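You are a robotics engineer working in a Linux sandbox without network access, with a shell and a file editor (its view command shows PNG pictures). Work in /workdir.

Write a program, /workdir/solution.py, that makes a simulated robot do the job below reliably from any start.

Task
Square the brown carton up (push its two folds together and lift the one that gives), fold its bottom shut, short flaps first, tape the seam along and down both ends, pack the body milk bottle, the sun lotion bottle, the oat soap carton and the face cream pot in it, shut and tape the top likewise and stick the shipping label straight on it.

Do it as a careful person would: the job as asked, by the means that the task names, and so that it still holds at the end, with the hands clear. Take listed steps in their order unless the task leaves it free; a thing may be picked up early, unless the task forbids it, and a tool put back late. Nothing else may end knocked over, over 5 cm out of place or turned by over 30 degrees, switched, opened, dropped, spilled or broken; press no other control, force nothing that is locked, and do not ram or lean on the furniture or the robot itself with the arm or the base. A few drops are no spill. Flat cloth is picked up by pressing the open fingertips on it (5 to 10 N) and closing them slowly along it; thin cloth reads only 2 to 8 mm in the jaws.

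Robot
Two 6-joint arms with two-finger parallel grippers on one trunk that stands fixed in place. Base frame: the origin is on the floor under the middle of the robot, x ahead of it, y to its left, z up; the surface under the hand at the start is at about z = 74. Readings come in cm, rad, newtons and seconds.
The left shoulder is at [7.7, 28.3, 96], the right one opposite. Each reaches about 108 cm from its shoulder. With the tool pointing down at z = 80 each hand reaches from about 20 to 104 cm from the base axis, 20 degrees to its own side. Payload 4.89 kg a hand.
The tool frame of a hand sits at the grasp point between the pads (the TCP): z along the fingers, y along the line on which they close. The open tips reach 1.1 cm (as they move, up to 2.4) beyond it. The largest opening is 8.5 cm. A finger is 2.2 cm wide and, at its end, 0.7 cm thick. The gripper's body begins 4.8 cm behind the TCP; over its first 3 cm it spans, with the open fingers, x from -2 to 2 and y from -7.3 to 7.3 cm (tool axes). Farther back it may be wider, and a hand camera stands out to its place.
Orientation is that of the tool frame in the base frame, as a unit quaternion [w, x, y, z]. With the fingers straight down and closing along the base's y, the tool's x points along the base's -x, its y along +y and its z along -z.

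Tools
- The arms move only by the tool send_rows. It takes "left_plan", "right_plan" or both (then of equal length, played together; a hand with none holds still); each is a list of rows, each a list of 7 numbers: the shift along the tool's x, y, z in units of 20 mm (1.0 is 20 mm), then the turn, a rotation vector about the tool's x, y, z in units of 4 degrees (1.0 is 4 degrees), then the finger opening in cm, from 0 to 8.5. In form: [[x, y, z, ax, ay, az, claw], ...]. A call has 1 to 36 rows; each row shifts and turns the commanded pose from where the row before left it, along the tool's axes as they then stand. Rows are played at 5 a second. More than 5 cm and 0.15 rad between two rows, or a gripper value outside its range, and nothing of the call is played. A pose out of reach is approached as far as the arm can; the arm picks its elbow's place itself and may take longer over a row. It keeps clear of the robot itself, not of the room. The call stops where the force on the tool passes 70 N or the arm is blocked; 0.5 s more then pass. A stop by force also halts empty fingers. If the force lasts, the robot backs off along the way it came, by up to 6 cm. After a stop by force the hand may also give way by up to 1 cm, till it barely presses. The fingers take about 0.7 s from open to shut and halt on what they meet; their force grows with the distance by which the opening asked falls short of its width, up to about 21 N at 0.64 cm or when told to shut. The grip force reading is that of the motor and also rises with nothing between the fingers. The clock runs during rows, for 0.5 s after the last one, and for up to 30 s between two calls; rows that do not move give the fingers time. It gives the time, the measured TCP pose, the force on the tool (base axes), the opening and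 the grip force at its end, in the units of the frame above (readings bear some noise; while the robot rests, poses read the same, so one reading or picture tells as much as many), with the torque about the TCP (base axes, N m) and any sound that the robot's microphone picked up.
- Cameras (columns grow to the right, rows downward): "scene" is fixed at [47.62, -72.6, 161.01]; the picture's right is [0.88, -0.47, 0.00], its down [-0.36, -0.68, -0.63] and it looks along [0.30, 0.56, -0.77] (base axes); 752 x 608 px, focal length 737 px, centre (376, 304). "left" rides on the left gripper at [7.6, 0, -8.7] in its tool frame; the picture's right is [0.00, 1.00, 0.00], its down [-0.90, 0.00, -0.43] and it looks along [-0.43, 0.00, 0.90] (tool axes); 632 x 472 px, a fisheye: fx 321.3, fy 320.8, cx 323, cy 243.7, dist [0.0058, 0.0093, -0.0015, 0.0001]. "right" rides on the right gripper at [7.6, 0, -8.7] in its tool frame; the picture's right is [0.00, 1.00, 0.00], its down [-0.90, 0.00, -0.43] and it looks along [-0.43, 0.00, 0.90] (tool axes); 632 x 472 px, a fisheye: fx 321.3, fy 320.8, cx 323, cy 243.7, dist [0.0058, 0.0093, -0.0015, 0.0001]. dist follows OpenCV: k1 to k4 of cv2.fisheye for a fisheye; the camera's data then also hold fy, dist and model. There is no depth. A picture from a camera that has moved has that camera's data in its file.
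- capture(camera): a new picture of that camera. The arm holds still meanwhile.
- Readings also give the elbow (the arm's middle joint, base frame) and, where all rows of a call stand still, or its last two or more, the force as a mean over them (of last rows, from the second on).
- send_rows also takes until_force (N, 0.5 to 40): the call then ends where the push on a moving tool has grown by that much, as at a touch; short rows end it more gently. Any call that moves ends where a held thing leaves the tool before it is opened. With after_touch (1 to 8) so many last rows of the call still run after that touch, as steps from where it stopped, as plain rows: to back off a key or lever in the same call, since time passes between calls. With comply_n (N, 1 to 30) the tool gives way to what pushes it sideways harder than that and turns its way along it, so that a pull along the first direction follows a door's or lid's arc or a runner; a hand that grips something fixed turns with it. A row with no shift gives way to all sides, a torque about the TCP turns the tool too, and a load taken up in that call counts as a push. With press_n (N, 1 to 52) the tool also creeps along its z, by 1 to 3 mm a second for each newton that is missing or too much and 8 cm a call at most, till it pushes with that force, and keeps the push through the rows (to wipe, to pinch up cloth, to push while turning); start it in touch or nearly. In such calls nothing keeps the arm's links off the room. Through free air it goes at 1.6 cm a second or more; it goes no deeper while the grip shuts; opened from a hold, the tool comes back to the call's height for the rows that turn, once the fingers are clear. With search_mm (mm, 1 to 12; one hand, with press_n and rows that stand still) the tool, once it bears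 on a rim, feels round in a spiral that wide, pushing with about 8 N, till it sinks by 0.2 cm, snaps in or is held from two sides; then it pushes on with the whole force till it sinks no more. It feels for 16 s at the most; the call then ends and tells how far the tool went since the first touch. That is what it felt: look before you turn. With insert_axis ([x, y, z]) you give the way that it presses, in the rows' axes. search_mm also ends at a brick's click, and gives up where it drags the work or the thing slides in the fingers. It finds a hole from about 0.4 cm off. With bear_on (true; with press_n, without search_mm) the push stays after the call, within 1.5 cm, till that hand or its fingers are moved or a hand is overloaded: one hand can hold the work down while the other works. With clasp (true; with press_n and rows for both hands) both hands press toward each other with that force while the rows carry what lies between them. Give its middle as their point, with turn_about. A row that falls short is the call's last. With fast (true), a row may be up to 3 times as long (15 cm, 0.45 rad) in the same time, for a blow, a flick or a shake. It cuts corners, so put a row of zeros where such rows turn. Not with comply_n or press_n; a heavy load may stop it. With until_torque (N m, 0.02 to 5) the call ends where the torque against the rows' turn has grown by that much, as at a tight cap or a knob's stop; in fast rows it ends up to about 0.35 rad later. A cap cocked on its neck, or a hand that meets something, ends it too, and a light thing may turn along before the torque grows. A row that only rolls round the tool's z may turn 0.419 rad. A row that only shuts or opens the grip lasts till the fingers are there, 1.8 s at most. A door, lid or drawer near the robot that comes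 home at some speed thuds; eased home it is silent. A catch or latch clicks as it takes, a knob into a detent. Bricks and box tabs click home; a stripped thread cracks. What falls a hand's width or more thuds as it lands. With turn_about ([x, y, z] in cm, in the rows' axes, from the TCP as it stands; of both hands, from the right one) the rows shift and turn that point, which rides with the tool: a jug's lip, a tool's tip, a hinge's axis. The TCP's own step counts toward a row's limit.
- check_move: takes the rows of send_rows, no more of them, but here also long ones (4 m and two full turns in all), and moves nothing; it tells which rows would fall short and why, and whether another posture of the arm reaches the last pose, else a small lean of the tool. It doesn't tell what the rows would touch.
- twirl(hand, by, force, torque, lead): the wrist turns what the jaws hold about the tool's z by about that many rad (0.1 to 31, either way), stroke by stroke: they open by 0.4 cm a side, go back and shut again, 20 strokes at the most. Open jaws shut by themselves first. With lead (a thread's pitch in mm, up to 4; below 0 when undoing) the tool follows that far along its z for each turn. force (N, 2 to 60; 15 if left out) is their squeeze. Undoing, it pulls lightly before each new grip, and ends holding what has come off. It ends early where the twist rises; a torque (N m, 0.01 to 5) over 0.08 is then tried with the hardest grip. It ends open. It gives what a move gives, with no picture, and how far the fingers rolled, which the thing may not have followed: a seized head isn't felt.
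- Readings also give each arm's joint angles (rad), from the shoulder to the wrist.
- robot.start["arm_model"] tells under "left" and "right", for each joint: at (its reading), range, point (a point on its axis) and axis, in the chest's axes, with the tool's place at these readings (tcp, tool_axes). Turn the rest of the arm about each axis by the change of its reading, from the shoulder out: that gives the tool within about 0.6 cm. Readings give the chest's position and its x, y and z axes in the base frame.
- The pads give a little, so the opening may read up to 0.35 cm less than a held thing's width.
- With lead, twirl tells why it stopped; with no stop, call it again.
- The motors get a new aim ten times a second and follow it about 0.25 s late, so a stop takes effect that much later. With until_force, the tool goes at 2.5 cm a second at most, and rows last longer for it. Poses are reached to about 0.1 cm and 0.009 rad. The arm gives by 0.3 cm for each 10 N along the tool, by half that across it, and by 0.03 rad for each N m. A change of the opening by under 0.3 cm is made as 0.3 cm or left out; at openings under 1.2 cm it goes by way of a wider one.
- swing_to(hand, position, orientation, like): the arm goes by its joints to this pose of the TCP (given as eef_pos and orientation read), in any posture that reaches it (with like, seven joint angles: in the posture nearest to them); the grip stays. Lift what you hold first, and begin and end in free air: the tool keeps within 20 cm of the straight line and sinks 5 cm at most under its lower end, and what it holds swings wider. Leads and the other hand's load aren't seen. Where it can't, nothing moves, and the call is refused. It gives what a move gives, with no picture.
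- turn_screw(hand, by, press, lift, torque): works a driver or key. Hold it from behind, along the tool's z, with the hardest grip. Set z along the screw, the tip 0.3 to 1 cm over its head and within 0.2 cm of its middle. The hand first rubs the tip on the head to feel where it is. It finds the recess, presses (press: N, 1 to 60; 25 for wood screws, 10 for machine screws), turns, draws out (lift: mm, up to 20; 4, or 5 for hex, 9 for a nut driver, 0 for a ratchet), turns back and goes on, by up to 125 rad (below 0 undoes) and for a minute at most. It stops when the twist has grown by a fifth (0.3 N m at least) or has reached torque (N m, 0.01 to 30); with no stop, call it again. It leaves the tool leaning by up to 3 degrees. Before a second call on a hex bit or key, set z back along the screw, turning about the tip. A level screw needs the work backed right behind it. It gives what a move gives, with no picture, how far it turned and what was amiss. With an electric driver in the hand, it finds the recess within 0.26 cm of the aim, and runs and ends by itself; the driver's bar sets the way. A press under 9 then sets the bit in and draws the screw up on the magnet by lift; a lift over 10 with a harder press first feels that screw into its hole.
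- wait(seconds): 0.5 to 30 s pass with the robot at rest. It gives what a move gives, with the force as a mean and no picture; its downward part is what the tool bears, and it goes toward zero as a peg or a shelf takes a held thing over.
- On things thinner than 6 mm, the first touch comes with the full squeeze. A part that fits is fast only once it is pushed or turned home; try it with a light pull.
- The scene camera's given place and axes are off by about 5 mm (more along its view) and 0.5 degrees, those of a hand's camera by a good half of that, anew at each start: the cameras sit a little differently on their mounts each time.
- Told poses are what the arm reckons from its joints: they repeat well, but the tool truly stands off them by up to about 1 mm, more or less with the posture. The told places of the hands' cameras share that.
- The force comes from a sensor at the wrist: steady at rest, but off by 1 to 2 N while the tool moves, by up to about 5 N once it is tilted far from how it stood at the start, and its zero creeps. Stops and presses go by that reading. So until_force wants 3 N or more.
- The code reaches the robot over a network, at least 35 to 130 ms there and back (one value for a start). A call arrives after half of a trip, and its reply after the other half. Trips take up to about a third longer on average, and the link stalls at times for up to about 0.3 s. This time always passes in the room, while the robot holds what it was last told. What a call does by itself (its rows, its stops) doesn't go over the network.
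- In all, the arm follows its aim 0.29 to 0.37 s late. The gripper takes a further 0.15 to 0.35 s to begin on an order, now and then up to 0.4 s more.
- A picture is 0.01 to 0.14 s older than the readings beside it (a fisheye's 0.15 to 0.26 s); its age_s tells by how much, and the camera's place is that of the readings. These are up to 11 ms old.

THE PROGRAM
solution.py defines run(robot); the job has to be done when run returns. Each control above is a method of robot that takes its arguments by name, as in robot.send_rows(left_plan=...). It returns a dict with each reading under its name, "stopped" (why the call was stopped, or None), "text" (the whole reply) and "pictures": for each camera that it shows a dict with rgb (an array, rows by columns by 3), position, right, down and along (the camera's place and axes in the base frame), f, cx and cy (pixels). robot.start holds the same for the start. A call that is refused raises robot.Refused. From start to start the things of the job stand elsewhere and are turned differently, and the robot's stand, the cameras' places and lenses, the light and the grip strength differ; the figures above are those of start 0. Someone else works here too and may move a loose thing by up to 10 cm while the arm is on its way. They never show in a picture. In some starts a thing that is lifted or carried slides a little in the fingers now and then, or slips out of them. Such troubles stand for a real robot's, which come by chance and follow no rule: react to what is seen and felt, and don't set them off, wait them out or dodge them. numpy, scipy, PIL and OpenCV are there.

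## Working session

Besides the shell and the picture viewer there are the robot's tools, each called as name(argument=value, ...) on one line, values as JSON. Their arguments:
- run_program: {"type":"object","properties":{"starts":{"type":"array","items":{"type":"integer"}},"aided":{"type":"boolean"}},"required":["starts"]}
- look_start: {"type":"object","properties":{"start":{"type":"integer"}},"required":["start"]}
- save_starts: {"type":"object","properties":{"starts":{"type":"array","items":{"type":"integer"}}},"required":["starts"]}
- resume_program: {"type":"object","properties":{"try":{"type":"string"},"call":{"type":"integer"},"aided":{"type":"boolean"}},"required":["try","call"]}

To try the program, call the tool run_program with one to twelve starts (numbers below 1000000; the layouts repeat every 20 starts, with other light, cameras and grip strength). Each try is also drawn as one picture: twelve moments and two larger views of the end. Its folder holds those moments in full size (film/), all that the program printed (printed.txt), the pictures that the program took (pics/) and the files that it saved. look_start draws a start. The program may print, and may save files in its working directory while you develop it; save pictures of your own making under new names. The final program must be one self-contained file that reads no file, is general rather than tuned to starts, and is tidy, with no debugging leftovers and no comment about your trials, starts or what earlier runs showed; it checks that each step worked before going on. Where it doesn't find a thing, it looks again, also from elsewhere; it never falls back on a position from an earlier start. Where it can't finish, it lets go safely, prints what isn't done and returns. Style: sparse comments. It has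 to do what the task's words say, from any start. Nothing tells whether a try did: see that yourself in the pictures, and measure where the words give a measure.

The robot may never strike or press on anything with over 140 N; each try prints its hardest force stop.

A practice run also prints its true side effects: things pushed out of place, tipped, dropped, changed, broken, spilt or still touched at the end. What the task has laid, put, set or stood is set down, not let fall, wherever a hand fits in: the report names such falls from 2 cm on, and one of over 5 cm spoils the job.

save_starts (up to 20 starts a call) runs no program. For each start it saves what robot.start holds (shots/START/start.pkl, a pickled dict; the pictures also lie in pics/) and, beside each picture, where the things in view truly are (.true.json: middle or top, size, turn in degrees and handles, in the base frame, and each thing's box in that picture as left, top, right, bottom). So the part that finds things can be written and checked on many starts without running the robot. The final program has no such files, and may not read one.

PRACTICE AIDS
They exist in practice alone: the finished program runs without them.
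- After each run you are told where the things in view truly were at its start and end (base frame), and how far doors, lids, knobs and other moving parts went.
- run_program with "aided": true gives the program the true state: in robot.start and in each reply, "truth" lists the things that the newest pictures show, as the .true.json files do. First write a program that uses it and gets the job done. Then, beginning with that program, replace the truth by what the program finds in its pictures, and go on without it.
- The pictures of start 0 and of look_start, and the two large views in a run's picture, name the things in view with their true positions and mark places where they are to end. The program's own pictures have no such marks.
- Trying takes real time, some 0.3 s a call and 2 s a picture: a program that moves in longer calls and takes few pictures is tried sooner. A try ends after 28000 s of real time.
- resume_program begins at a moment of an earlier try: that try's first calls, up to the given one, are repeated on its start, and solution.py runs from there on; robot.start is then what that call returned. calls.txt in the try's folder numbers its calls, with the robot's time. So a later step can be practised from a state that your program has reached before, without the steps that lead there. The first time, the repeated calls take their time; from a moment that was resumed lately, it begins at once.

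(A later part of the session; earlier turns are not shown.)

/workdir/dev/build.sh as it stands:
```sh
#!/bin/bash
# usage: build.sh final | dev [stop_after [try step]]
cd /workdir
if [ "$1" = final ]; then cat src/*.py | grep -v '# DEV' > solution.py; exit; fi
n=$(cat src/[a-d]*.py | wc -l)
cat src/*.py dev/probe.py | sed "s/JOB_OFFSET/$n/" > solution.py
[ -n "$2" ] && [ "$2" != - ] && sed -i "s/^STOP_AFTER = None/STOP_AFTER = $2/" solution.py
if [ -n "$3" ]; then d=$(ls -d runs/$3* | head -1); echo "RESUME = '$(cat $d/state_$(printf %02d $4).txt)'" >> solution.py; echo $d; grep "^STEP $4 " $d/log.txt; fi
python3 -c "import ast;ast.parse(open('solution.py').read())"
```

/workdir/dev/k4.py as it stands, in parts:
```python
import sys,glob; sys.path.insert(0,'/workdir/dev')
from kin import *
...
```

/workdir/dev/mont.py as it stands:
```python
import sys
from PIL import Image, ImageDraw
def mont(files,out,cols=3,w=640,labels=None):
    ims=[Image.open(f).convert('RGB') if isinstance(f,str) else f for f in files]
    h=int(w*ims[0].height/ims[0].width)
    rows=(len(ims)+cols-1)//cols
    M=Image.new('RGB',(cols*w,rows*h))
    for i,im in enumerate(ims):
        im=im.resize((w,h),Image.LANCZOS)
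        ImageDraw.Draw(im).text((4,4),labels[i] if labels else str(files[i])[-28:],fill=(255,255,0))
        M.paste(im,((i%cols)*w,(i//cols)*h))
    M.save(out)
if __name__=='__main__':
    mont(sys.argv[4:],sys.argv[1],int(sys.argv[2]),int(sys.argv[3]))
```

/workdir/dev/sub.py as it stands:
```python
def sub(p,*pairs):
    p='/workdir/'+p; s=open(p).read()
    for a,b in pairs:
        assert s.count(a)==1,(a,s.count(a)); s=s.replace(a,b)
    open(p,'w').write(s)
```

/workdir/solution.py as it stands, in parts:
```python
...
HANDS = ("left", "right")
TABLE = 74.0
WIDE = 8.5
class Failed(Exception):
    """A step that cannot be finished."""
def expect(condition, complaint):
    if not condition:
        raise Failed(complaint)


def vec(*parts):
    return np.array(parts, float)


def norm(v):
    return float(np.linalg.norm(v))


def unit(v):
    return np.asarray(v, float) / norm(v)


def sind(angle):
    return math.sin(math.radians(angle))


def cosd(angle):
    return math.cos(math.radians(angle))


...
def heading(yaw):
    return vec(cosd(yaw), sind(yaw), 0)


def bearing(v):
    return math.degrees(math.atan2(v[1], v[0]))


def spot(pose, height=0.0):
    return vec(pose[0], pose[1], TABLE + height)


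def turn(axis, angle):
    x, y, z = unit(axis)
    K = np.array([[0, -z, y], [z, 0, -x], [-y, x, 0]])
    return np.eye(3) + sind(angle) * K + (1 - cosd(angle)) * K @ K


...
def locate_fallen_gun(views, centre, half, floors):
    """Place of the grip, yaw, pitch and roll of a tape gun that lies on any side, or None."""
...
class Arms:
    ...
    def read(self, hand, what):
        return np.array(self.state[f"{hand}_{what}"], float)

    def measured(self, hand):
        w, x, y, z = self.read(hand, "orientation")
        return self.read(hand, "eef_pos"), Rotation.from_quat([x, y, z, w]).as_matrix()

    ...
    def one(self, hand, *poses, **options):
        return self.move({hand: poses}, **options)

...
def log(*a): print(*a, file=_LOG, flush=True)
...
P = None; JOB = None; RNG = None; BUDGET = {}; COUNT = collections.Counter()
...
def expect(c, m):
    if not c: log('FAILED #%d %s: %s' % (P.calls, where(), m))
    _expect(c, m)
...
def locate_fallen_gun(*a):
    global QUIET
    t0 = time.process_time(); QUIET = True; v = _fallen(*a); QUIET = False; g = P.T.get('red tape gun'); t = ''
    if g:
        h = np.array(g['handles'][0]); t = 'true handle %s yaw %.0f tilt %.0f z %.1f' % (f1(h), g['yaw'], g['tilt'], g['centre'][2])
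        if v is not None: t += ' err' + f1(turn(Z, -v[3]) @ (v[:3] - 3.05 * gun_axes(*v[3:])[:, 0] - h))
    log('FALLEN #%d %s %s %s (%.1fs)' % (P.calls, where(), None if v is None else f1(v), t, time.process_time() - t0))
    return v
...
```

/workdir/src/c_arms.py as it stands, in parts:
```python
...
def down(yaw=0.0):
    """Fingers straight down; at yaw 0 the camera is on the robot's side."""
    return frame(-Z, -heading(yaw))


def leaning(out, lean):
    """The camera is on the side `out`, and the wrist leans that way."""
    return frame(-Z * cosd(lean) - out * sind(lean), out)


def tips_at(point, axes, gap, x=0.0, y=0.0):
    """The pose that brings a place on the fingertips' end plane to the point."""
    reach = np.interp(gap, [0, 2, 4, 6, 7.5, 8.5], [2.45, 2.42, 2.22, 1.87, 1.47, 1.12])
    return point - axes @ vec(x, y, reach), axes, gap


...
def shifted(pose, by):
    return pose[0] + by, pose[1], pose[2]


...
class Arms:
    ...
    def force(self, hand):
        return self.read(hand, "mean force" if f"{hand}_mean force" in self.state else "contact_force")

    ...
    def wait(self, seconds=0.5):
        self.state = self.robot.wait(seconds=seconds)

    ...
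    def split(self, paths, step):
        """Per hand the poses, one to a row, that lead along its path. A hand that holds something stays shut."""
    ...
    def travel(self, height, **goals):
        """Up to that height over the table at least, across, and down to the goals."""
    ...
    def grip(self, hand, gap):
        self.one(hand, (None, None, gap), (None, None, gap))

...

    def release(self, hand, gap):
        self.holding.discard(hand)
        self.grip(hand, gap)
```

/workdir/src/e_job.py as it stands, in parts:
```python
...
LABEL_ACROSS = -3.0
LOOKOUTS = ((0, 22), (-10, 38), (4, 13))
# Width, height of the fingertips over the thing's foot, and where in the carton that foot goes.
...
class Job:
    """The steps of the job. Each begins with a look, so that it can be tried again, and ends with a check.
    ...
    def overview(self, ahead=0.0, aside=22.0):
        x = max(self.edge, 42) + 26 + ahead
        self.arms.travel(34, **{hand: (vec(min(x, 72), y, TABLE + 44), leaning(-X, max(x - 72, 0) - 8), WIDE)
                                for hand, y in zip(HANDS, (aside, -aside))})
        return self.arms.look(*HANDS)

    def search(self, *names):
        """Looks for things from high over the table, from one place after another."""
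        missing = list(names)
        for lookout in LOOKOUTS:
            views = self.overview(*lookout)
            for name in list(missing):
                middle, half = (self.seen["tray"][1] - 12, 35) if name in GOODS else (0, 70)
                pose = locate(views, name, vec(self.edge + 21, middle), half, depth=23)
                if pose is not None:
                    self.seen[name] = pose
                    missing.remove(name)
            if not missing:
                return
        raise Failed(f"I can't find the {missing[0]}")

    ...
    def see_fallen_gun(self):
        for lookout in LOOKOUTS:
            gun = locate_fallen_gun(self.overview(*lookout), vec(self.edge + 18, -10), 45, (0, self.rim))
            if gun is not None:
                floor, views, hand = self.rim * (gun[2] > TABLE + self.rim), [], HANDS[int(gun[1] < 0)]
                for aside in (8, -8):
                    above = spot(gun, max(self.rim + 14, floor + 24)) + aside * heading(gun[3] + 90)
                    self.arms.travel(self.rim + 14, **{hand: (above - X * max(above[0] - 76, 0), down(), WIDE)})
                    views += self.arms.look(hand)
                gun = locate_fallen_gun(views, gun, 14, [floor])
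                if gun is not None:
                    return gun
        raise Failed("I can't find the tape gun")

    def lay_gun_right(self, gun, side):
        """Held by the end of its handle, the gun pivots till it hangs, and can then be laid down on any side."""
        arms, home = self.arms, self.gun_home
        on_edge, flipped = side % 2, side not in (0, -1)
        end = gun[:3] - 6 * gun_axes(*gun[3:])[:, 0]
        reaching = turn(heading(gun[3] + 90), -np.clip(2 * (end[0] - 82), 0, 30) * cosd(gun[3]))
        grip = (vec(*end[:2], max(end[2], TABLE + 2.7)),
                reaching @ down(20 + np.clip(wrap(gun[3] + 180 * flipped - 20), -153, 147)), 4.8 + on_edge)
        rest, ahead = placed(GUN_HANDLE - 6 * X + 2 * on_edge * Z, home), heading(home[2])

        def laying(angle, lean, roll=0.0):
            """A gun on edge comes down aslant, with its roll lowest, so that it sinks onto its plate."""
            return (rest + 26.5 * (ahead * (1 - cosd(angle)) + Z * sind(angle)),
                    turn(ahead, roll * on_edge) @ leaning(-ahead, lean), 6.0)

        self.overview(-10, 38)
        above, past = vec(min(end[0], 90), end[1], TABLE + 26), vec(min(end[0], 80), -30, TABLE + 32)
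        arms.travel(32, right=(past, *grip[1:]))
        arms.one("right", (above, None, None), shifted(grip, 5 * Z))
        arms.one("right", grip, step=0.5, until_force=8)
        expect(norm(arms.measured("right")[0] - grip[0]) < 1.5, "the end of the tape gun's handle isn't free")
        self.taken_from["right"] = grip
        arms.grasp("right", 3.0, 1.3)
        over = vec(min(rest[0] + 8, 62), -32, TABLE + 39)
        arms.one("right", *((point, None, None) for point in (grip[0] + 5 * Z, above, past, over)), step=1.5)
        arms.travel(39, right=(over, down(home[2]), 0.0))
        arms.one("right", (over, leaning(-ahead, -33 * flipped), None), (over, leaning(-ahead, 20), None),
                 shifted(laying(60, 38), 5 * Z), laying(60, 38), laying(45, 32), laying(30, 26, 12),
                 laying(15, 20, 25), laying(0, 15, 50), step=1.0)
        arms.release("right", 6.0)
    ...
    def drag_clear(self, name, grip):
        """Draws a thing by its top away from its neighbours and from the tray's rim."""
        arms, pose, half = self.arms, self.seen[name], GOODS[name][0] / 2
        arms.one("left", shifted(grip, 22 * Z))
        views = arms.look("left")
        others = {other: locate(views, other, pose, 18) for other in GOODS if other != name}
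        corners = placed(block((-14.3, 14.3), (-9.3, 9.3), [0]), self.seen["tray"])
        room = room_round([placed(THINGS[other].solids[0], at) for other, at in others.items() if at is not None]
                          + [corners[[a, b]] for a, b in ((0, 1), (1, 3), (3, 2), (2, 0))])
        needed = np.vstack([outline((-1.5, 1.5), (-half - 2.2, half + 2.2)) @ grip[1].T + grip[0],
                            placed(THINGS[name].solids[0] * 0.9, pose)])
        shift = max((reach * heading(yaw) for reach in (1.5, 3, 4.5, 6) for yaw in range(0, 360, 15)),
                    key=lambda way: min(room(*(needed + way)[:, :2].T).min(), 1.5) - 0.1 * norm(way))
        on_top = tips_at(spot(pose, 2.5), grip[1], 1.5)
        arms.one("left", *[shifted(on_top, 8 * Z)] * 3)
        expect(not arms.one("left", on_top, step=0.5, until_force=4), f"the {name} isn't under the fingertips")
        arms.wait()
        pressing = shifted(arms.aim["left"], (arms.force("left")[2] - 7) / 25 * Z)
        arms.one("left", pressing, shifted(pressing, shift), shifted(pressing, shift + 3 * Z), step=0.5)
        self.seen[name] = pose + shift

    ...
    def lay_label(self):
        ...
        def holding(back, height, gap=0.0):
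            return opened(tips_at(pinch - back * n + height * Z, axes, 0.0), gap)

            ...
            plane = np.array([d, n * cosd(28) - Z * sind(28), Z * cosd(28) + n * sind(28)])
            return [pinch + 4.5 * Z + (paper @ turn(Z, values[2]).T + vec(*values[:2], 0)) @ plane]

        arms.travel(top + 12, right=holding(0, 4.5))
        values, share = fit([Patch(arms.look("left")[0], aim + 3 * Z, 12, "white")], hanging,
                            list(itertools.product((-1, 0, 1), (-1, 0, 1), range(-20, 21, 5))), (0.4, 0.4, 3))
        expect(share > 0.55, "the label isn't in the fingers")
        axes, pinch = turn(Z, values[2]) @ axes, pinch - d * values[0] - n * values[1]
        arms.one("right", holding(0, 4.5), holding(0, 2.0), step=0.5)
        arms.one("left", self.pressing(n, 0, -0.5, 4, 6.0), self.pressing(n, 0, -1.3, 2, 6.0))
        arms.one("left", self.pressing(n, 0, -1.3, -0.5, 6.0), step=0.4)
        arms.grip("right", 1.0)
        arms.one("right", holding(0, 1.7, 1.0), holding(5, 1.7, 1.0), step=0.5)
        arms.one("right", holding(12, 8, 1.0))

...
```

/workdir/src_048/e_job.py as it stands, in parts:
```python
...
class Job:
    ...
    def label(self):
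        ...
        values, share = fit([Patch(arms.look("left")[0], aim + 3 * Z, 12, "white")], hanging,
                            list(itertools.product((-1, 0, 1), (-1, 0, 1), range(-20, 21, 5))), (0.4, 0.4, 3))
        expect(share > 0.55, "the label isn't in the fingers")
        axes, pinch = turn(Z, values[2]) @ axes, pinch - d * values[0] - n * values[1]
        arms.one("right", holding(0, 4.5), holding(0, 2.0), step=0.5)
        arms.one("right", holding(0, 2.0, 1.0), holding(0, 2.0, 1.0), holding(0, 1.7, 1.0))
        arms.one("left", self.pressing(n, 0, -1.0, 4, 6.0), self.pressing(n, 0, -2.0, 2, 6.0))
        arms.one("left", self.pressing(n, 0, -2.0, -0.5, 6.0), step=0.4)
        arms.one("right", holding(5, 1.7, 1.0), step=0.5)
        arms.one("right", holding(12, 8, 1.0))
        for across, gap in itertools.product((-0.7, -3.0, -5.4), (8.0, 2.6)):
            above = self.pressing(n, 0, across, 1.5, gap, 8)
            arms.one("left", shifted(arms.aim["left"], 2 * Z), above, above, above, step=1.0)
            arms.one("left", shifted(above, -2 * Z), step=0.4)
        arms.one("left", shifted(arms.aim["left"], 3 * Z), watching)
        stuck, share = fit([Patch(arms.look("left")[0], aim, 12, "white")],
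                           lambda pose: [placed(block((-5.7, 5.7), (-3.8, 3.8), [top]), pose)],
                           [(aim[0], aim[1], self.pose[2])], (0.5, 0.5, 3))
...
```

```bash
cd /workdir; python3 - <<'E'
import sys; sys.path.insert(0,'/workdir/dev')
from sub import sub
sub('src/e_job.py',('''        arms.one("right", holding(0, 4.5), holding(0, 2.0), step=0.5)
''','''        arms.one("right", holding(0, 4.5), holding(0, 1.7), step=0.5)
'''),('''        arms.one("right", holding(0, 1.7, 1.0), holding(5, 1.7, 1.0), step=0.5)
''','''        arms.one("right", holding(5, 1.7, 1.0), step=0.5)
'''),
('''        reaching = turn(heading(gun[3] + 90), -np.clip(2 * (end[0] - 82), 0, 30) * cosd(gun[3]))
''','''        out = (end - RIGHT_REACH_CENTRE) * (1, 1, 0)
        far, askew = norm(out), gun[3] - bearing(out)
        reaching = (turn(heading(gun[3] + 90), -np.interp(far, (76, 91), (0, 30)) * cosd(askew))
                    @ turn(heading(gun[3]), -np.interp(far, (89, 99), (0, 25)) * sind(askew)))
'''),
('''        above, past = vec(min(end[0], 90), end[1], TABLE + 26), vec(min(end[0], 80), -30, TABLE + 32)
''','''        above, past = spot(end - unit(out) * max(far - 84, 0), 26), vec(min(end[0], 80), -30, TABLE + 32)
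'''),
('''LOOKOUTS = ''','''RIGHT_REACH_CENTRE = vec(7.7, -41.5, 0)
LOOKOUTS = '''))
E
dev/build.sh dev 7 052_start216 6; cat >> solution.py <<'E'
_i2 = Job.__init__
def init2(self, robot):
    _i2(self, robot); self.gun_home = self.seen['tape gun']; P.calls = 121
    for h in HANDS: self.arms.aim[h] = (*self.arms.measured(h), float(self.arms.read(h, 'finger_gap')))
Job.__init__ = init2
E
```

```text
runs/052_start216
STEP 6 tape the bottom: call 102, 251 s
```

resume_program(try="052_start216", call=121, aided=true)

```text
start 216: the program ran to its end; ended at 487 s after 139 calls; force stops 0; side effects: none; picture: runs/055_start216/film.png
truly, at the start (base frame, cm): brown carton middle [58.9, 8.6, 74.2], turned -12.0 degrees; body milk bottle middle [50.2, 44.4, 75.7], turned -1.0 degrees; brown carton inside top [57.9, 4.2, 81.8], turned -12.0 degrees; sun lotion bottle middle [58.6, 44.3, 75.7], turned -1.0 degrees; oat soap carton middle [49.9, 30.4, 75.9], turned -1.0 degrees; face cream pot middle [58.3, 30.2, 76.4], turned -1.0 degrees; shipping label middle [56.8, -47.2, 81.5], turned -120.0 degrees; brown carton left bottom flap middle [53.6, 1.0, 74.8], turned to 0.0 degrees (shut 90.0, open 0.0); yellow kit tray middle [54.3, 37.8, 74.9], turned -1.0 degrees; brown carton front bottom flap middle [57.0, -0.1, 74.2], turned to 0.0 degrees (shut 90.0, open 0.0); brown carton back bottom flap middle [71.6, -3.3, 75.1], turned to 0.0 degrees (shut 90.0, open 0.0); brown carton left wall middle [55.4, 9.3, 74.8], turned to 2.0 degrees (shut 90.0, open 0.0); red tape gun middle [67.2, -24.4, 76.9], turned -22.0 degrees; brown carton right bottom flap middle [75.1, -3.7, 74.4], turned to -0.0 degrees (shut 90.0, open 0.0); brown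 carton back wall middle [73.5, 5.4, 75.1], turned to 178.0 degrees (shut 90.0, open 0.0); brown carton left top flap middle [57.2, 17.6, 74.8], turned to 0.0 degrees (shut 90.0, open 0.0)
truly, at the end (base frame, cm): brown carton middle [55.4, -6.6, 86.6], turned -20.0 degrees; body milk bottle middle [50.2, 44.4, 75.7], turned -1.0 degrees; brown carton inside top [57.9, 0.6, 91.1], turned -20.0 degrees; sun lotion bottle middle [58.6, 44.3, 75.7], turned -1.0 degrees; oat soap carton middle [49.9, 30.4, 75.9], turned -1.0 degrees; face cream pot middle [58.3, 30.2, 76.4], turned -1.0 degrees; shipping label middle [56.8, -47.2, 81.5], turned -120.0 degrees; red tape gun middle [95.2, -13.6, 78.9], turned 113.0 degrees; leaflet middle [105.1, -1.6, 87.3], turned -73.0 degrees; brown carton right wall middle [68.8, -3.3, 86.6], turned to 87.4 degrees (shut 90.0, open 0.0); brown carton right bottom flap middle [65.2, -1.9, 91.3], turned to 90.9 degrees (shut 90.0, open 0.0); brown carton back bottom flap middle [60.1, 4.7, 94.0], turned to 53.3 degrees (shut 90.0, open 0.0); brown carton right top flap middle [68.8, -3.3, 78.2], turned to -0.9 degrees (shut 90.0, open 0.0)
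truly, parts that move: brown carton left bottom flap turns from 90 (shut) to 0 (open) degrees: 0 at the start, 0 to 150 on the way, 90.9 at the end; brown carton front bottom flap turns from 90 (shut) to 0 (open) degrees: 0 at the start, 0 to 90.3 on the way, 53.3 at the end; brown carton back bottom flap turns from 90 (shut) to 0 (open) degrees: 0 at the start, 0 to 90.3 on the way, 53.3 at the end; brown carton left wall turns from 90 (shut) to 0 (open) degrees: 2 at the start, 2 to 134.9 on the way, 87.4 at the end; brown carton right bottom flap turns from 90 (shut) to 0 (open) degrees: -0 at the start, -0.2 to 150.1 on the way, 90.9 at the end; brown carton back wall turns from 90 (shut) to 0 (open) degrees: 178 at the start, 45.1 to 178 on the way, 92.6 at the end; brown carton left top flap turns from 90 (shut) to 0 (open) degrees: 0 at the start, 0 to 0.6 on the way, 0.1 at the end; brown carton back top flap turns from 90 (shut) to 0 (open) degrees: 0 at the start, 0 to 3 on the way, 1.5 at the end
Trying again: 8.53 is not a number from 0 to 8.5
Trying again: the end of the tape gun's handle isn't free
Trying again: the end of the tape gun's handle isn't free
Trying again: the end of the tape gun's handle isn't free
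Could not tape the bottom: the end of the tape gun's handle isn't free.
Not done: tape the bottom; put the tape gun back; tip the carton on its end; set it upright; spread the top flaps; pack the body milk bottle; pack the sun lotion bottle; pack the oat soap carton; pack the face cream pot; fold the top's short flaps; fold the top's long flaps; tape the top; put the tape gun back; lay the label on; press the label down; take the hands away.
```

```bash
cd /workdir; d=$(ls -d runs/* | tail -1); echo $d; grep -v "wait  C" $d/log.txt | sed 's/C(.*mid[^[]*//' | cut -c1-200 | head -90
```

```text
runs/055_start216
STEP 6 tape the bottom: call 121, 300 s
REFUSED send_rows 8.53 is not a number from 0 to 8.5
  #121 300s overview:95 l(49.9 3.3 105.7) F(-0.3 -0.5 1.3) g8.5 r(75.5 -7.5 115.4) F(2.2 1.8 -4.5) g1.5 
  #122 301s let_go:76 l(50.0 3.3 105.7) F(-0.3 -0.5 1.3) g8.5 
  #123 302s let_go:78 l(49.0 3.6 107.4) F(0.6 0.3 1.1) g8.5 
  #124 304s let_go:76 r(75.5 -7.6 115.4) F(2.2 1.9 -4.5) g3.0 
  #125 305s let_go:78 r(75.0 -9.1 116.7) F(2.1 1.3 -4.8) g3.0 
  #126 310s overview:95 l(68.0 21.9 118.0) F(-0.7 0.2 0.1) g8.5 r(67.9 -22.0 118.0) F(-0.3 0.4 0.1) g8.5 
FALLEN #129 see_fallen_gun:410 (98.0 -19.2 77.3 111.3 18.8 -90.8)  (2.9s)
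  #130 316s see_fallen_gun:415 r(76.0 -22.1 105.7) F(-0.4 0.2 0.4) g8.5 
  #133 318s see_fallen_gun:415 r(76.0 -16.2 105.7) F(0.5 -0.3 -0.1) g8.5 
FALLEN #135 see_fallen_gun:417 (99.5 -18.5 75.6 94.5 3.1 -3.6) true handle (98.7 -22.3 77.2) yaw 112 tilt 90 z 78.9 err(0.7 -1.1 -1.8) (1.4s)
  #136 324s overview:95 l(58.0 38.0 118.0) F(-0.7 0.0 0.2) g8.5 r(58.0 -38.0 118.0) F(-0.2 0.4 -0.2) g8.5 
  #140 329s lay_gun_right:442 r(80.0 -30.0 106.0) F(0.3 0.5 -0.9) g4.8 
  #141 332s lay_gun_right:443 r(99.9 -24.4 81.7) F(0.5 0.3 -0.9) g4.8 
  #142 334s lay_gun_right:444 r(99.9 -24.5 80.7) F(0.8 -0.6 0.7) g4.8 ['stopped in row 5 (right hand): the force on the tool changed by as much as was asked; the ']
FAILED #142 lay_gun_right:445: the end of the tape gun's handle isn't free
  #143 335s let_go:76 l(58.0 38.0 118.0) F(-0.8 1.1 0.1) g8.5 
  #144 336s let_go:78 l(58.4 38.0 119.9) F(-0.2 0.9 0.1) g8.5 C(55.4 -6.6 86.6)-20/90 Bb53 Rb91 
  #145 338s let_go:76 r(100.0 -24.5 80.7) F(0.4 -0.1 -0.9) g6.3 C(55.4 -6.6 86.6)-20/90 Bb53 Rb91 
  #157 350s let_go:78 r(98.4 -24.8 101.3) F(0.8 -0.2 -1.0) g6.3 C(55.4 -6.6 86.6)-20/90 Bb53 Rb91 ['right hand out of reach, approached as f:row 1 (row 1: joint 3 at its end (1 is at the shoulder); sh
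  #159 355s overview:95 l(68.0 21.9 118.0) F(-1.1 1.1 0.5) g8.5 r(68.0 -21.9 118.0) F(-0.1 0.6 0.6) g8.5 
FALLEN #162 see_fallen_gun:410 (97.9 -19.1 77.5 111.5 19.7 -90.9)  (2.8s)
  #163 361s see_fallen_gun:415 r(76.0 -22.0 105.7) F(-0.6 0.5 -0.1) g8.5 
  #166 364s see_fallen_gun:415 r(76.0 -16.2 105.7) F(0.0 0.3 -0.2) g8.5 
FALLEN #168 see_fallen_gun:417 (99.2 -18.6 75.9 92.6 1.9 -5.0) true handle (98.6 -22.3 77.2) yaw 112 tilt 90 z 78.9 err(0.7 -0.8 -1.4) (1.5s)
  #169 369s overview:95 l(58.0 38.0 117.9) F(0.5 0.6 -0.1) g8.5 r(58.1 -38.0 118.0) F(-0.2 0.7 0.2) g8.5 
  #173 374s lay_gun_right:442 r(79.9 -29.9 106.0) F(0.2 0.2 -1.1) g4.8 
  #174 378s lay_gun_right:443 r(99.3 -24.3 81.7) F(0.8 -0.4 -0.6) g4.8 
  #175 379s lay_gun_right:444 r(99.3 -24.3 80.7) F(0.6 -0.3 -1.7) g4.8 ['stopped in row 5 (right hand): the force on the tool changed by as much as was asked; the ']
FAILED #175 lay_gun_right:445: the end of the tape gun's handle isn't free
  #176 380s let_go:76 l(58.0 38.0 117.9) F(-0.9 0.4 -0.4) g8.5 
  #177 381s let_go:78 l(58.3 37.9 120.0) F(-1.0 0.5 0.1) g8.5 C(55.4 -6.6 86.6)-20/90 Bb53 Rb91 
  #178 383s let_go:76 r(99.3 -24.3 80.7) F(0.4 -0.1 -1.1) g6.3 C(55.4 -6.6 86.6)-20/90 Bb53 Rb91 
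  #190 395s let_go:78 r(97.8 -24.7 101.3) F(0.2 0.1 -1.6) g6.3 C(55.4 -6.6 86.6)-20/90 Bb53 Rb91 ['right hand out of reach, approached as f:row 1 (row 1: joint 3 at its end (1 is at the shoulder); sho
  #192 400s overview:95 l(68.0 22.0 118.0) F(-0.4 0.9 1.0) g8.5 r(68.0 -22.0 118.1) F(-0.7 0.1 0.4) g8.5 
FALLEN #195 see_fallen_gun:410 (97.8 -19.0 77.7 113.2 20.2 -91.9)  (2.3s)
  #196 405s see_fallen_gun:415 r(76.0 -22.1 105.8) F(-0.6 0.2 0.0) g8.5 
  #199 408s see_fallen_gun:415 r(76.0 -15.8 105.7) F(-0.3 -0.4 -0.3) g8.5 
FALLEN #201 see_fallen_gun:417 (99.5 -18.3 75.7 94.7 3.3 -3.9) true handle (98.8 -22.2 77.2) yaw 113 tilt 90 z 78.9 err(0.8 -1.0 -1.7) (1.9s)
  #202 414s overview:95 l(58.0 38.0 117.9) F(-0.2 0.0 -0.1) g8.5 r(58.0 -38.1 118.0) F(-0.3 0.8 -0.2) g8.5 
  #206 419s lay_gun_right:442 r(79.9 -30.0 106.0) F(0.3 -0.2 -1.4) g4.8 
  #207 422s lay_gun_right:443 r(100.0 -24.2 81.7) F(0.3 0.1 -0.9) g4.8 
  #208 424s lay_gun_right:444 r(99.9 -24.2 80.8) F(0.8 0.2 0.3) g4.8 ['stopped in row 5 (right hand): the force on the tool changed by as much as was asked; the ']
FAILED #208 lay_gun_right:445: the end of the tape gun's handle isn't free
  #209 425s let_go:76 l(58.0 38.0 117.9) F(-0.7 1.0 1.4) g8.5 
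  #210 426s let_go:78 l(58.3 38.0 119.9) F(-0.2 0.8 -0.2) g8.5 C(55.4 -6.6 86.6)-20/90 Bb53 Rb91 
  #211 428s let_go:76 r(99.9 -24.2 80.8) F(0.4 0.6 -1.1) g6.3 C(55.4 -6.6 86.6)-20/90 Bb53 Rb91 
  #223 440s let_go:78 r(98.4 -24.6 101.4) F(0.6 0.2 -1.6) g6.3 C(55.4 -6.6 86.6)-20/90 Bb53 Rb91 ['right hand out of reach, approached as f:row 1 (row 1: joint 3 at its end (1 is at the shoulder); sho
  #225 445s overview:95 l(68.0 21.9 118.0) F(-1.3 1.0 0.6) g8.5 r(68.0 -21.9 117.9) F(-0.4 0.2 0.1) g8.5 
FALLEN #228 see_fallen_gun:410 (97.8 -19.1 77.6 111.8 19.8 -92.1)  (3.6s)
  #229 452s see_fallen_gun:415 r(76.0 -22.1 105.7) F(-0.7 0.3 0.0) g8.5 
  #232 455s see_fallen_gun:415 r(76.0 -16.1 105.7) F(-0.2 0.2 -0.5) g8.5 
FALLEN #234 see_fallen_gun:417 (98.1 -19.1 77.7 110.8 18.8 -86.7) true handle (98.8 -22.2 77.2) yaw 113 tilt 90 z 78.9 err(0.3 -0.5 -0.5) (1.6s)
  #235 460s overview:95 l(57.9 37.9 118.0) F(-0.9 0.4 0.9) g8.5 r(58.1 -38.0 118.0) F(-0.9 0.8 0.2) g8.5 
  #239 466s lay_gun_right:442 r(79.9 -29.9 106.0) F(0.1 -0.3 -1.1) g5.8 
  #240 469s lay_gun_right:443 r(99.9 -24.3 81.6) F(-0.1 0.2 -1.1) g5.8 
  #241 471s lay_gun_right:444 r(99.9 -24.4 79.2) F(0.2 0.2 -0.9) g5.8 ['stopped in row 7 (right hand): the force on the tool changed by as much as was asked; the ']
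FAILED #241 lay_gun_right:445: the end of the tape gun's handle isn't free
  #242 472s let_go:76 l(57.9 37.9 117.9) F(-0.6 0.3 0.8) g8.5 
  #243 473s let_go:78 l(58.2 37.9 119.9) F(-1.5 0.7 -0.1) g8.5 C(55.4 -6.6 86.6)-20/90 Bb53 Rb91 
  #244 475s let_go:76 r(99.9 -24.4 79.3) F(0.1 0.1 -0.7) g7.3 C(55.4 -6.6 86.6)-20/90 Bb53 Rb91 
  #256 487s let_go:78 r(98.3 -24.5 102.0) F(0.6 0.1 -1.4) g7.3 C(55.4 -6.6 86.6)-20/90 Bb53 Rb91 ['right hand out of reach, approached as f:row 1 (row 1: joint 3 at its end (1 is at the shoulder); sho
END call 256, 487 s
```

```bash
cd /workdir; python3 - <<'E'
import sys; sys.path.insert(0,'/workdir/dev')
from sub import sub
sub('src/c_arms.py',('''    def release(self, hand, gap):
        self.holding.discard(hand)
        self.grip(hand, gap)
''','''    def release(self, hand, gap):
        self.holding.discard(hand)
        self.grip(hand, gap)

    def drag(self, hand, below_top, axes, shift, force):
        """Comes down on a thing's top with the fingertips, and draws it along."""
        pose = tips_at(below_top, axes, 1.5)
        self.one(hand, *[shifted(pose, 8 * Z)] * 3)
        expect(not self.one(hand, pose, step=0.5, until_force=4), "there is nothing under the fingertips")
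        self.wait()
        pressing = shifted(self.aim[hand], (self.force(hand)[2] - force) / 25 * Z)
        self.one(hand, pressing, shifted(pressing, shift), shifted(pressing, shift + 3 * Z), step=0.5)
'''))
sub('src/e_job.py',('''        on_top = tips_at(spot(pose, 2.5), grip[1], 1.5)
        arms.one("left", *[shifted(on_top, 8 * Z)] * 3)
        expect(not arms.one("left", on_top, step=0.5, until_force=4), f"the {name} isn't under the fingertips")
        arms.wait()
        pressing = shifted(arms.aim["left"], (arms.force("left")[2] - 7) / 25 * Z)
        arms.one("left", pressing, shifted(pressing, shift), shifted(pressing, shift + 3 * Z), step=0.5)
''','''        arms.drag("left", spot(pose, 2.5), grip[1], shift, 7)
'''),
('''            gun = locate_fallen_gun(self.overview(*lookout), vec(self.edge + 18, -10), 45, (0, self.rim))
            if gun is not None:
                floor, views, hand = self.rim * (gun[2] > TABLE + self.rim), [], HANDS[int(gun[1] < 0)]
                for aside in (8, -8):
                    above = spot(gun, max(self.rim + 14, floor + 24)) + aside * heading(gun[3] + 90)
                    self.arms.travel(self.rim + 14, **{hand: (above - X * max(above[0] - 76, 0), down(), WIDE)})
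''','''            views = self.overview(*lookout)
            gun = locate_fallen_gun(views, vec(self.edge + 18, -10), 45, (0, self.rim))
            if gun is not None:
                floor, hand = self.rim * (gun[2] > TABLE + self.rim), HANDS[int(gun[1] < 0)]
                for aside in (8, -8):
                    above = spot(gun, max(self.rim + 14, floor + 24)) + aside * heading(gun[3] + 90)
                    beyond = max(above[0] - 76, 0)
                    self.arms.travel(self.rim + 14, **{hand: (above - X * beyond, leaning(-X, beyond), WIDE)})
'''),
('''        expect(norm(arms.measured("right")[0] - grip[0]) < 1.5, "the end of the tape gun's handle isn't free")
''','''        if norm(arms.measured("right")[0] - grip[0]) > 1.5:
            arms.drag("right", end - Z, grip[1], 8 * unit((rest - end) * (1, 1, 0)), 12)
            raise Failed("the end of the tape gun's handle wasn't free")
'''))
E
dev/build.sh dev 7 052_start216 6; cat > dev/after_slip.txt <<'E'
_i2 = Job.__init__
def init2(self, robot):
    _i2(self, robot); self.gun_home = self.seen['tape gun']
    for h in HANDS: self.arms.aim[h] = (*self.arms.measured(h), min(8.5, float(self.arms.read(h, 'finger_gap'))))
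Job.__init__ = init2
E
cat dev/after_slip.txt >> solution.py
```

```text
runs/052_start216
STEP 6 tape the bottom: call 102, 251 s
```

resume_program(try="052_start216", call=121, aided=true)

```text
start 216: the program ran to its end; ended at 916 s after 297 calls; force stops 0; side effects: none; picture: runs/056_start216/film.png
truly, at the start (base frame, cm): brown carton middle [58.9, 8.6, 74.2], turned -12.0 degrees; body milk bottle middle [50.2, 44.4, 75.7], turned -1.0 degrees; brown carton inside top [57.9, 4.2, 81.8], turned -12.0 degrees; sun lotion bottle middle [58.6, 44.3, 75.7], turned -1.0 degrees; oat soap carton middle [49.9, 30.4, 75.9], turned -1.0 degrees; face cream pot middle [58.3, 30.2, 76.4], turned -1.0 degrees; shipping label middle [56.8, -47.2, 81.5], turned -120.0 degrees; brown carton left bottom flap middle [53.6, 1.0, 74.8], turned to 0.0 degrees (shut 90.0, open 0.0); yellow kit tray middle [54.3, 37.8, 74.9], turned -1.0 degrees; brown carton front bottom flap middle [57.0, -0.1, 74.2], turned to 0.0 degrees (shut 90.0, open 0.0); brown carton back bottom flap middle [71.6, -3.3, 75.1], turned to 0.0 degrees (shut 90.0, open 0.0); brown carton left wall middle [55.4, 9.3, 74.8], turned to 2.0 degrees (shut 90.0, open 0.0); red tape gun middle [67.2, -24.4, 76.9], turned -22.0 degrees; brown carton right bottom flap middle [75.1, -3.7, 74.4], turned to -0.0 degrees (shut 90.0, open 0.0); brown carton back wall middle [73.5, 5.4, 75.1], turned to 178.0 degrees (shut 90.0, open 0.0); brown carton left top flap middle [57.2, 17.6, 74.8], turned to 0.0 degrees (shut 90.0, open 0.0)
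truly, at the end (base frame, cm): brown carton middle [56.7, -6.8, 86.6], turned -20.0 degrees; body milk bottle middle [50.2, 44.4, 75.7], turned -1.0 degrees; brown carton inside top [59.3, 0.4, 91.1], turned -20.0 degrees; sun lotion bottle middle [58.6, 44.3, 75.7], turned -1.0 degrees; oat soap carton middle [49.9, 30.4, 75.9], turned -1.0 degrees; face cream pot middle [58.3, 30.2, 76.4], turned -1.0 degrees; shipping label middle [56.8, -47.2, 81.5], turned -120.0 degrees; brown carton left bottom flap middle [52.1, 3.2, 91.3], turned to 90.7 degrees (shut 90.0, open 0.0); brown carton right bottom flap middle [65.9, -2.1, 91.3], turned to 90.7 degrees (shut 90.0, open 0.0); brown carton back bottom flap middle [60.0, 4.3, 91.7], turned to 90.3 degrees (shut 90.0, open 0.0); brown carton front bottom flap middle [58.0, -3.2, 91.7], turned to 90.2 degrees (shut 90.0, open 0.0); brown carton right wall middle [69.5, -3.3, 86.6], turned to 92.4 degrees (shut 90.0, open 0.0); brown carton left wall middle [48.5, 4.4, 86.6], turned to 92.4 degrees (shut 90.0, open 0.0); brown carton back wall middle [61.3, 7.9, 86.6], turned to 87.6 degrees (shut 90.0, open 0.0); brown carton right top flap middle [69.6, -3.3, 78.2], turned to -0.7 degrees (shut 90.0, open 0.0); brown carton left top flap middle [48.5, 4.4, 78.2], turned to 0.1 degrees (shut 90.0, open 0.0)
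truly, parts that move: brown carton left bottom flap turns from 90 (shut) to 0 (open) degrees: 0 at the start, 0 to 90.9 on the way, 90.7 at the end; brown carton front bottom flap turns from 90 (shut) to 0 (open) degrees: 0 at the start, 0 to 90.4 on the way, 90.2 at the end; brown carton back bottom flap turns from 90 (shut) to 0 (open) degrees: 0 at the start, 0 to 90.4 on the way, 90.3 at the end; brown carton left wall turns from 90 (shut) to 0 (open) degrees: 2 at the start, 2 to 92.4 on the way, 92.4 at the end; brown carton right bottom flap turns from 90 (shut) to 0 (open) degrees: -0 at the start, -0 to 91 on the way, 90.7 at the end; brown carton back wall turns from 90 (shut) to 0 (open) degrees: 178 at the start, 87.6 to 178 on the way, 87.6 at the end; brown carton left top flap turns from 90 (shut) to 0 (open) degrees: 0 at the start, 0 to 0.1 on the way, 0.1 at the end; brown carton right wall turns from 90 (shut) to 0 (open) degrees: 87.4 at the start, 87.4 to 92.4 on the way, 92.4 at the end
Trying again: the end of the tape gun's handle wasn't free
Trying again: the thing slipped out of the fingers
Trying again: the thing slipped out of the fingers
Trying again: the tape doesn't cover the seam and both ends
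```

```bash
cd /workdir; d=$(ls -d runs/* | tail -1); echo $d; grep -v "wait  C" $d/log.txt | sed 's/C(.*mid[^[]*//; s/C(.*//' | grep -v "overview\|see_fallen_gun:41[5-7] [rl]" | cut -c1-170 | head -70
```

```text
runs/056_start216
STEP 6 tape the bottom: call 105, 300 s
FALLEN #109 see_fallen_gun:411 (97.7 -19.0 77.7 111.7 19.7 -90.9)  (3.3s)
FALLEN #115 see_fallen_gun:419 (97.8 -19.2 77.6 109.3 18.3 -86.9) true handle (98.7 -22.3 77.2) yaw 112 tilt 90 z 78.9 err(0.3 -0.2 -0.6) (6.7s)
  #120 331s lay_gun_right:444 r(80.0 -30.1 106.0) F(0.2 -0.3 -0.8) g5.8 
  #121 334s lay_gun_right:445 r(99.8 -24.6 81.8) F(-0.3 0.0 -0.9) g5.8 
  #122 336s lay_gun_right:446 r(99.8 -24.6 79.1) F(0.1 -0.5 -1.0) g5.8 ['stopped in row 7 (right hand): the force on the tool changed by as much as was asked; the ']
  #123 338s lay_gun_right:448 r(99.2 -24.5 85.1) F(-0.0 0.1 -0.9) g1.5 
  #124 341s lay_gun_right:448 r(99.2 -24.5 80.5) F(0.3 0.0 0.0) g1.5 ['stopped in row 11 (right hand): the force on the tool changed by as much as was asked; the']
  #126 347s lay_gun_right:448 r(91.2 -23.9 83.1) F(0.2 -0.2 -1.1) g1.5 
  #127 348s let_go:76 l(58.0 38.0 118.0) F(-0.3 0.6 0.3) g8.5 
  #128 350s let_go:78 l(58.3 38.0 119.9) F(0.0 1.4 -0.8) g8.5 
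  #129 351s let_go:76 r(91.2 -23.9 83.1) F(0.1 0.1 -1.2) g3.0 
  #130 354s let_go:78 r(90.7 -24.0 106.1) F(0.1 0.4 -1.1) g3.0 
FALLEN #134 see_fallen_gun:411 (92.2 -18.5 77.9 88.3 21.3 -90.1)  (4.2s)
FALLEN #140 see_fallen_gun:419 (92.1 -18.6 78.1 89.8 20.7 -92.2) true handle (92.0 -21.7 77.2) yaw 90 tilt 90 z 78.9 err(0.2 -0.1 -0.2) (7.4s)
  #145 385s lay_gun_right:444 r(80.0 -30.0 105.8) F(-0.1 0.5 -0.5) g5.8 
  #146 388s lay_gun_right:445 r(92.0 -24.3 81.5) F(0.1 0.1 -0.1) g5.8 
  #147 391s lay_gun_right:446 r(91.9 -24.4 76.5) F(0.9 -0.3 -0.6) g5.8 
  #148 394s lay_gun_right:451 r(91.9 -24.4 76.5) F(0.5 0.1 0.0) g3.4 
  #151 404s lay_gun_right:453 r(62.1 -32.2 113.0) F(0.1 0.3 -4.5) g3.4 
  #152 409s lay_gun_right:454 r(62.1 -32.1 113.0) F(-0.4 0.1 -4.1) g3.4 
STOP #153 410s lay_gun_right:455 of 24 rows: stopped in row 7 (right hand): the held thing left the tool; the commanded pose is now the measured one heard thud
  #154 412s lay_gun_right:455 r(63.2 -30.9 111.8) F(0.1 -0.4 -0.9) g0.0 
  #155 413s let_go:76 l(58.0 38.0 118.0) F(-0.2 1.0 0.1) g8.5 
  #156 414s let_go:78 l(58.3 37.9 119.9) F(-0.5 0.2 -0.5) g8.5 
  #157 415s let_go:76 r(63.1 -30.9 111.8) F(0.1 -0.5 -0.9) g1.5 
  #158 416s let_go:78 r(62.4 -30.6 113.7) F(0.2 -0.5 -0.7) g1.5 
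FALLEN #162 see_fallen_gun:411 (50.0 -22.2 75.3 15.0 6.3 180.0) true handle (47.9 -22.6 76.1) yaw 16 tilt 176 z 76.7 err(-0.9 -0.2 -1.2) (4.9s)
FALLEN #168 see_fallen_gun:419 (43.2 -23.8 75.5 194.0 -0.9 -0.9) true handle (47.9 -22.6 76.1) yaw 16 tilt 176 z 76.7 err(1.8 0.1 -0.6) (6.7s)
  #173 448s lay_gun_right:444 r(49.1 -30.0 106.0) F(0.2 -0.1 0.0) g4.8 
  #174 451s lay_gun_right:445 r(49.0 -22.4 81.8) F(-0.4 0.2 0.1) g4.8 
  #175 454s lay_gun_right:446 r(49.1 -22.4 76.7) F(-0.1 0.7 0.0) g4.8 
  #176 456s lay_gun_right:451 r(49.1 -22.4 76.8) F(-0.5 -0.3 0.9) g2.2 
  #178 465s lay_gun_right:453 r(62.1 -32.0 113.0) F(-0.3 0.1 -4.5) g2.2 
  #179 472s lay_gun_right:454 r(62.0 -32.0 113.1) F(-0.7 0.4 -4.4) g2.2 
STOP #181 479s lay_gun_right:455 of 24 rows: stopped in row 5 (right hand): the held thing left the tool; the commanded pose is now the measured one heard None
  #182 480s lay_gun_right:455 r(61.7 -24.1 94.6) F(0.4 -0.8 -0.9) g0.0 
  #183 481s let_go:76 l(57.9 38.0 118.0) F(-1.0 1.3 0.3) g8.5 
  #184 482s let_go:78 l(58.3 37.9 120.0) F(-0.7 1.7 0.2) g8.5 
  #185 484s let_go:76 r(61.7 -24.1 94.6) F(0.4 -0.8 -0.9) g1.5 
  #186 485s let_go:78 r(60.7 -23.7 106.0) F(0.3 -0.2 -0.8) g1.5 
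FALLEN #190 see_fallen_gun:411 (77.1 -11.4 76.0 -81.8 4.1 190.1) true handle (76.6 -7.9 76.1) yaw -83 tilt 176 z 76.7 err(0.5 -0.0 -0.4) (4.2s)
FALLEN #196 see_fallen_gun:419 (75.9 -3.7 76.3 98.6 4.9 -10.7) true handle (76.6 -7.9 76.1) yaw -83 tilt 176 z 76.7 err(1.2 0.1 -0.0) (5.9s)
  #201 514s lay_gun_right:444 r(76.8 -30.0 106.1) F(-0.5 -0.1 -0.1) g4.8 
  #202 518s lay_gun_right:445 r(77.0 -9.6 81.8) F(0.3 0.6 0.1) g4.8 
  #203 520s lay_gun_right:446 r(76.9 -9.6 76.8) F(-0.3 0.4 0.2) g4.8 
  #204 522s lay_gun_right:451 r(76.9 -9.6 76.8) F(-0.6 0.4 0.1) g2.2 
  #207 533s lay_gun_right:453 r(62.2 -31.9 113.2) F(0.1 0.4 -4.8) g2.2 
  #208 538s lay_gun_right:454 r(62.2 -31.9 113.1) F(-0.2 0.2 -4.6) g2.2 
  #210 550s lay_gun_right:455 r(55.4 -21.5 77.1) F(0.9 -0.5 0.9) g2.2 
  #211 551s lay_gun_right:458 r(55.4 -21.5 77.0) F(0.1 -0.2 -0.3) g6.1 
  #212 553s lay_gun_right:459 r(55.4 -21.5 97.0) F(-0.1 0.1 -1.4) g6.1 
FALLEN #216 see_fallen_gun:411 None  (2.9s)
FALLEN #220 see_fallen_gun:411 None  (1.9s)
FALLEN #224 see_fallen_gun:411 (55.1 -22.0 75.6 158.9 9.0 193.1)  (5.3s)
FALLEN #230 see_fallen_gun:419 (55.2 -21.9 75.6 160.2 4.2 188.2) true handle (57.5 -22.3 76.1) yaw 159 tilt 176 z 76.7 err(-0.7 0.4 -0.8) (6.1s)
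  #235 594s lay_gun_right:444 r(60.7 -30.0 106.0) F(0.0 0.4 0.5) g4.8 
  #236 597s lay_gun_right:445 r(60.8 -23.9 81.7) F(-0.7 0.5 -0.1) g4.8 
  #237 600s lay_gun_right:446 r(60.8 -23.9 76.7) F(-0.7 0.5 -0.5) g4.8 
  #238 601s lay_gun_right:451 r(60.8 -23.9 76.7) F(-0.3 0.6 -0.2) g2.2 
  #240 609s lay_gun_right:453 r(62.0 -32.0 113.0) F(0.0 0.2 -4.9) g2.2 
  #241 610s lay_gun_right:454 r(62.0 -32.0 113.1) F(-0.1 0.0 -4.2) g2.2 
  #243 624s lay_gun_right:455 r(55.2 -21.5 77.9) F(0.0 -3.7 22.2) g2.2 
  #244 626s lay_gun_right:458 r(55.2 -21.5 78.0) F(0.4 -0.4 -0.2) g6.1 
  #245 629s lay_gun_right:459 r(55.2 -21.6 96.9) F(-0.1 0.1 -1.0) g6.1 
FALLEN #249 see_fallen_gun:411 (62.5 -24.5 76.4 -19.9 3.7 -0.8) true handle (59.4 -23.1 76.9) yaw -21 tilt 0 z 76.9 err(0.3 -0.2 -0.7) (4.8s)
FALLEN #255 see_fallen_gun:419 (62.5 -24.6 76.2 -19.9 1.0 -4.4) true handle (59.4 -23.1 76.9) yaw -21 tilt 0 z 76.9 err(0.3 -0.3 -0.7) (5.9s)
  #256 655s see_carton:137 l(62.7 10.5 115.3) F(-1.1 0.8 1.7) g8.5 r(55.1 -10.4 115.3) F(1.2 0.8 -2.5) g8.5 
FIT #259 see_carton:144 (58.33 0.42 160.10 89.75 94.90 55.85 53.25) share 0.92 | 
FIT #259 see_carton:144 (58.33 0.42 160.09 89.87 94.86 59.02 54.17) share 0.92 | 
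```

```bash
cd /workdir; python3 - <<'E'
import glob,re,collections
C=collections.Counter()
for f in sorted(glob.glob('runs/04[5-7]*/log.txt')+glob.glob('runs/05*/log.txt')):
    L=[l for l in open(f) if l.startswith('FALLEN')]
    lines=sorted({int(re.search(r':(\d+) ',l).group(1)) for l in L})
    for l in L:
        m=re.search(r':(\d+) (?:\(([^)]*)\)|None) true handle \(([^)]*)\) yaw (\S+) tilt (\S+)',l)
        if not m: continue
        stage=lines.index(int(m.group(1))); tilt=float(m.group(5)); kind='flat' if tilt<30 else 'flip' if tilt>150 else 'edge'
        if m.group(2) is None: C[stage,kind,'none']+=1; continue
        v=list(map(float,m.group(2).split())); e=abs((v[3]-float(m.group(4))+180)%360-180); r=abs((v[5]+180)%360-180)
        res='ok' if e<25 and abs(r-tilt)<45 else 'reversed' if e>90 else 'side'
        C[stage,kind,res]+=1
        if res!='ok': print(f[5:17],l[:130].strip())
for k in sorted(C): print(k,C[k])
E
python3 dev/mont.py view/m.png 4 480 $(ls runs/056_start216/pics/*.png | sed -n '15,18p;21,24p')
```

```text
045_start0/l FALLEN #248 see_fallen_gun:405 (102.6 -4.5 78.8 18.1 -16.2 170.8) true handle (100.5 -4.8 79.8) yaw -161 tilt 90 z 79.7 err(-0.8 -
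045_start0/l FALLEN #269 see_fallen_gun:405 (102.7 -4.3 78.9 19.0 -15.6 171.2) true handle (100.5 -4.8 79.8) yaw -161 tilt 90 z 79.7 err(-0.7 -
055_start216 FALLEN #135 see_fallen_gun:417 (99.5 -18.5 75.6 94.5 3.1 -3.6) true handle (98.7 -22.3 77.2) yaw 112 tilt 90 z 78.9 err(0.7 -1.1 -
055_start216 FALLEN #168 see_fallen_gun:417 (99.2 -18.6 75.9 92.6 1.9 -5.0) true handle (98.6 -22.3 77.2) yaw 112 tilt 90 z 78.9 err(0.7 -0.8 -
055_start216 FALLEN #201 see_fallen_gun:417 (99.5 -18.3 75.7 94.7 3.3 -3.9) true handle (98.8 -22.2 77.2) yaw 113 tilt 90 z 78.9 err(0.8 -1.0 -
056_start216 FALLEN #168 see_fallen_gun:419 (43.2 -23.8 75.5 194.0 -0.9 -0.9) true handle (47.9 -22.6 76.1) yaw 16 tilt 176 z 76.7 err(1.8 0.1
056_start216 FALLEN #196 see_fallen_gun:419 (75.9 -3.7 76.3 98.6 4.9 -10.7) true handle (76.6 -7.9 76.1) yaw -83 tilt 176 z 76.7 err(1.2 0.1 -0
(0, 'edge', 'ok') 9
(0, 'edge', 'reversed') 2
(0, 'flat', 'none') 6
(0, 'flat', 'ok') 22
(0, 'flip', 'none') 4
(0, 'flip', 'ok') 3
(1, 'edge', 'ok') 16
(1, 'edge', 'side') 3
(1, 'flat', 'ok') 29
(1, 'flip', 'ok') 3
(1, 'flip', 'reversed') 2
```

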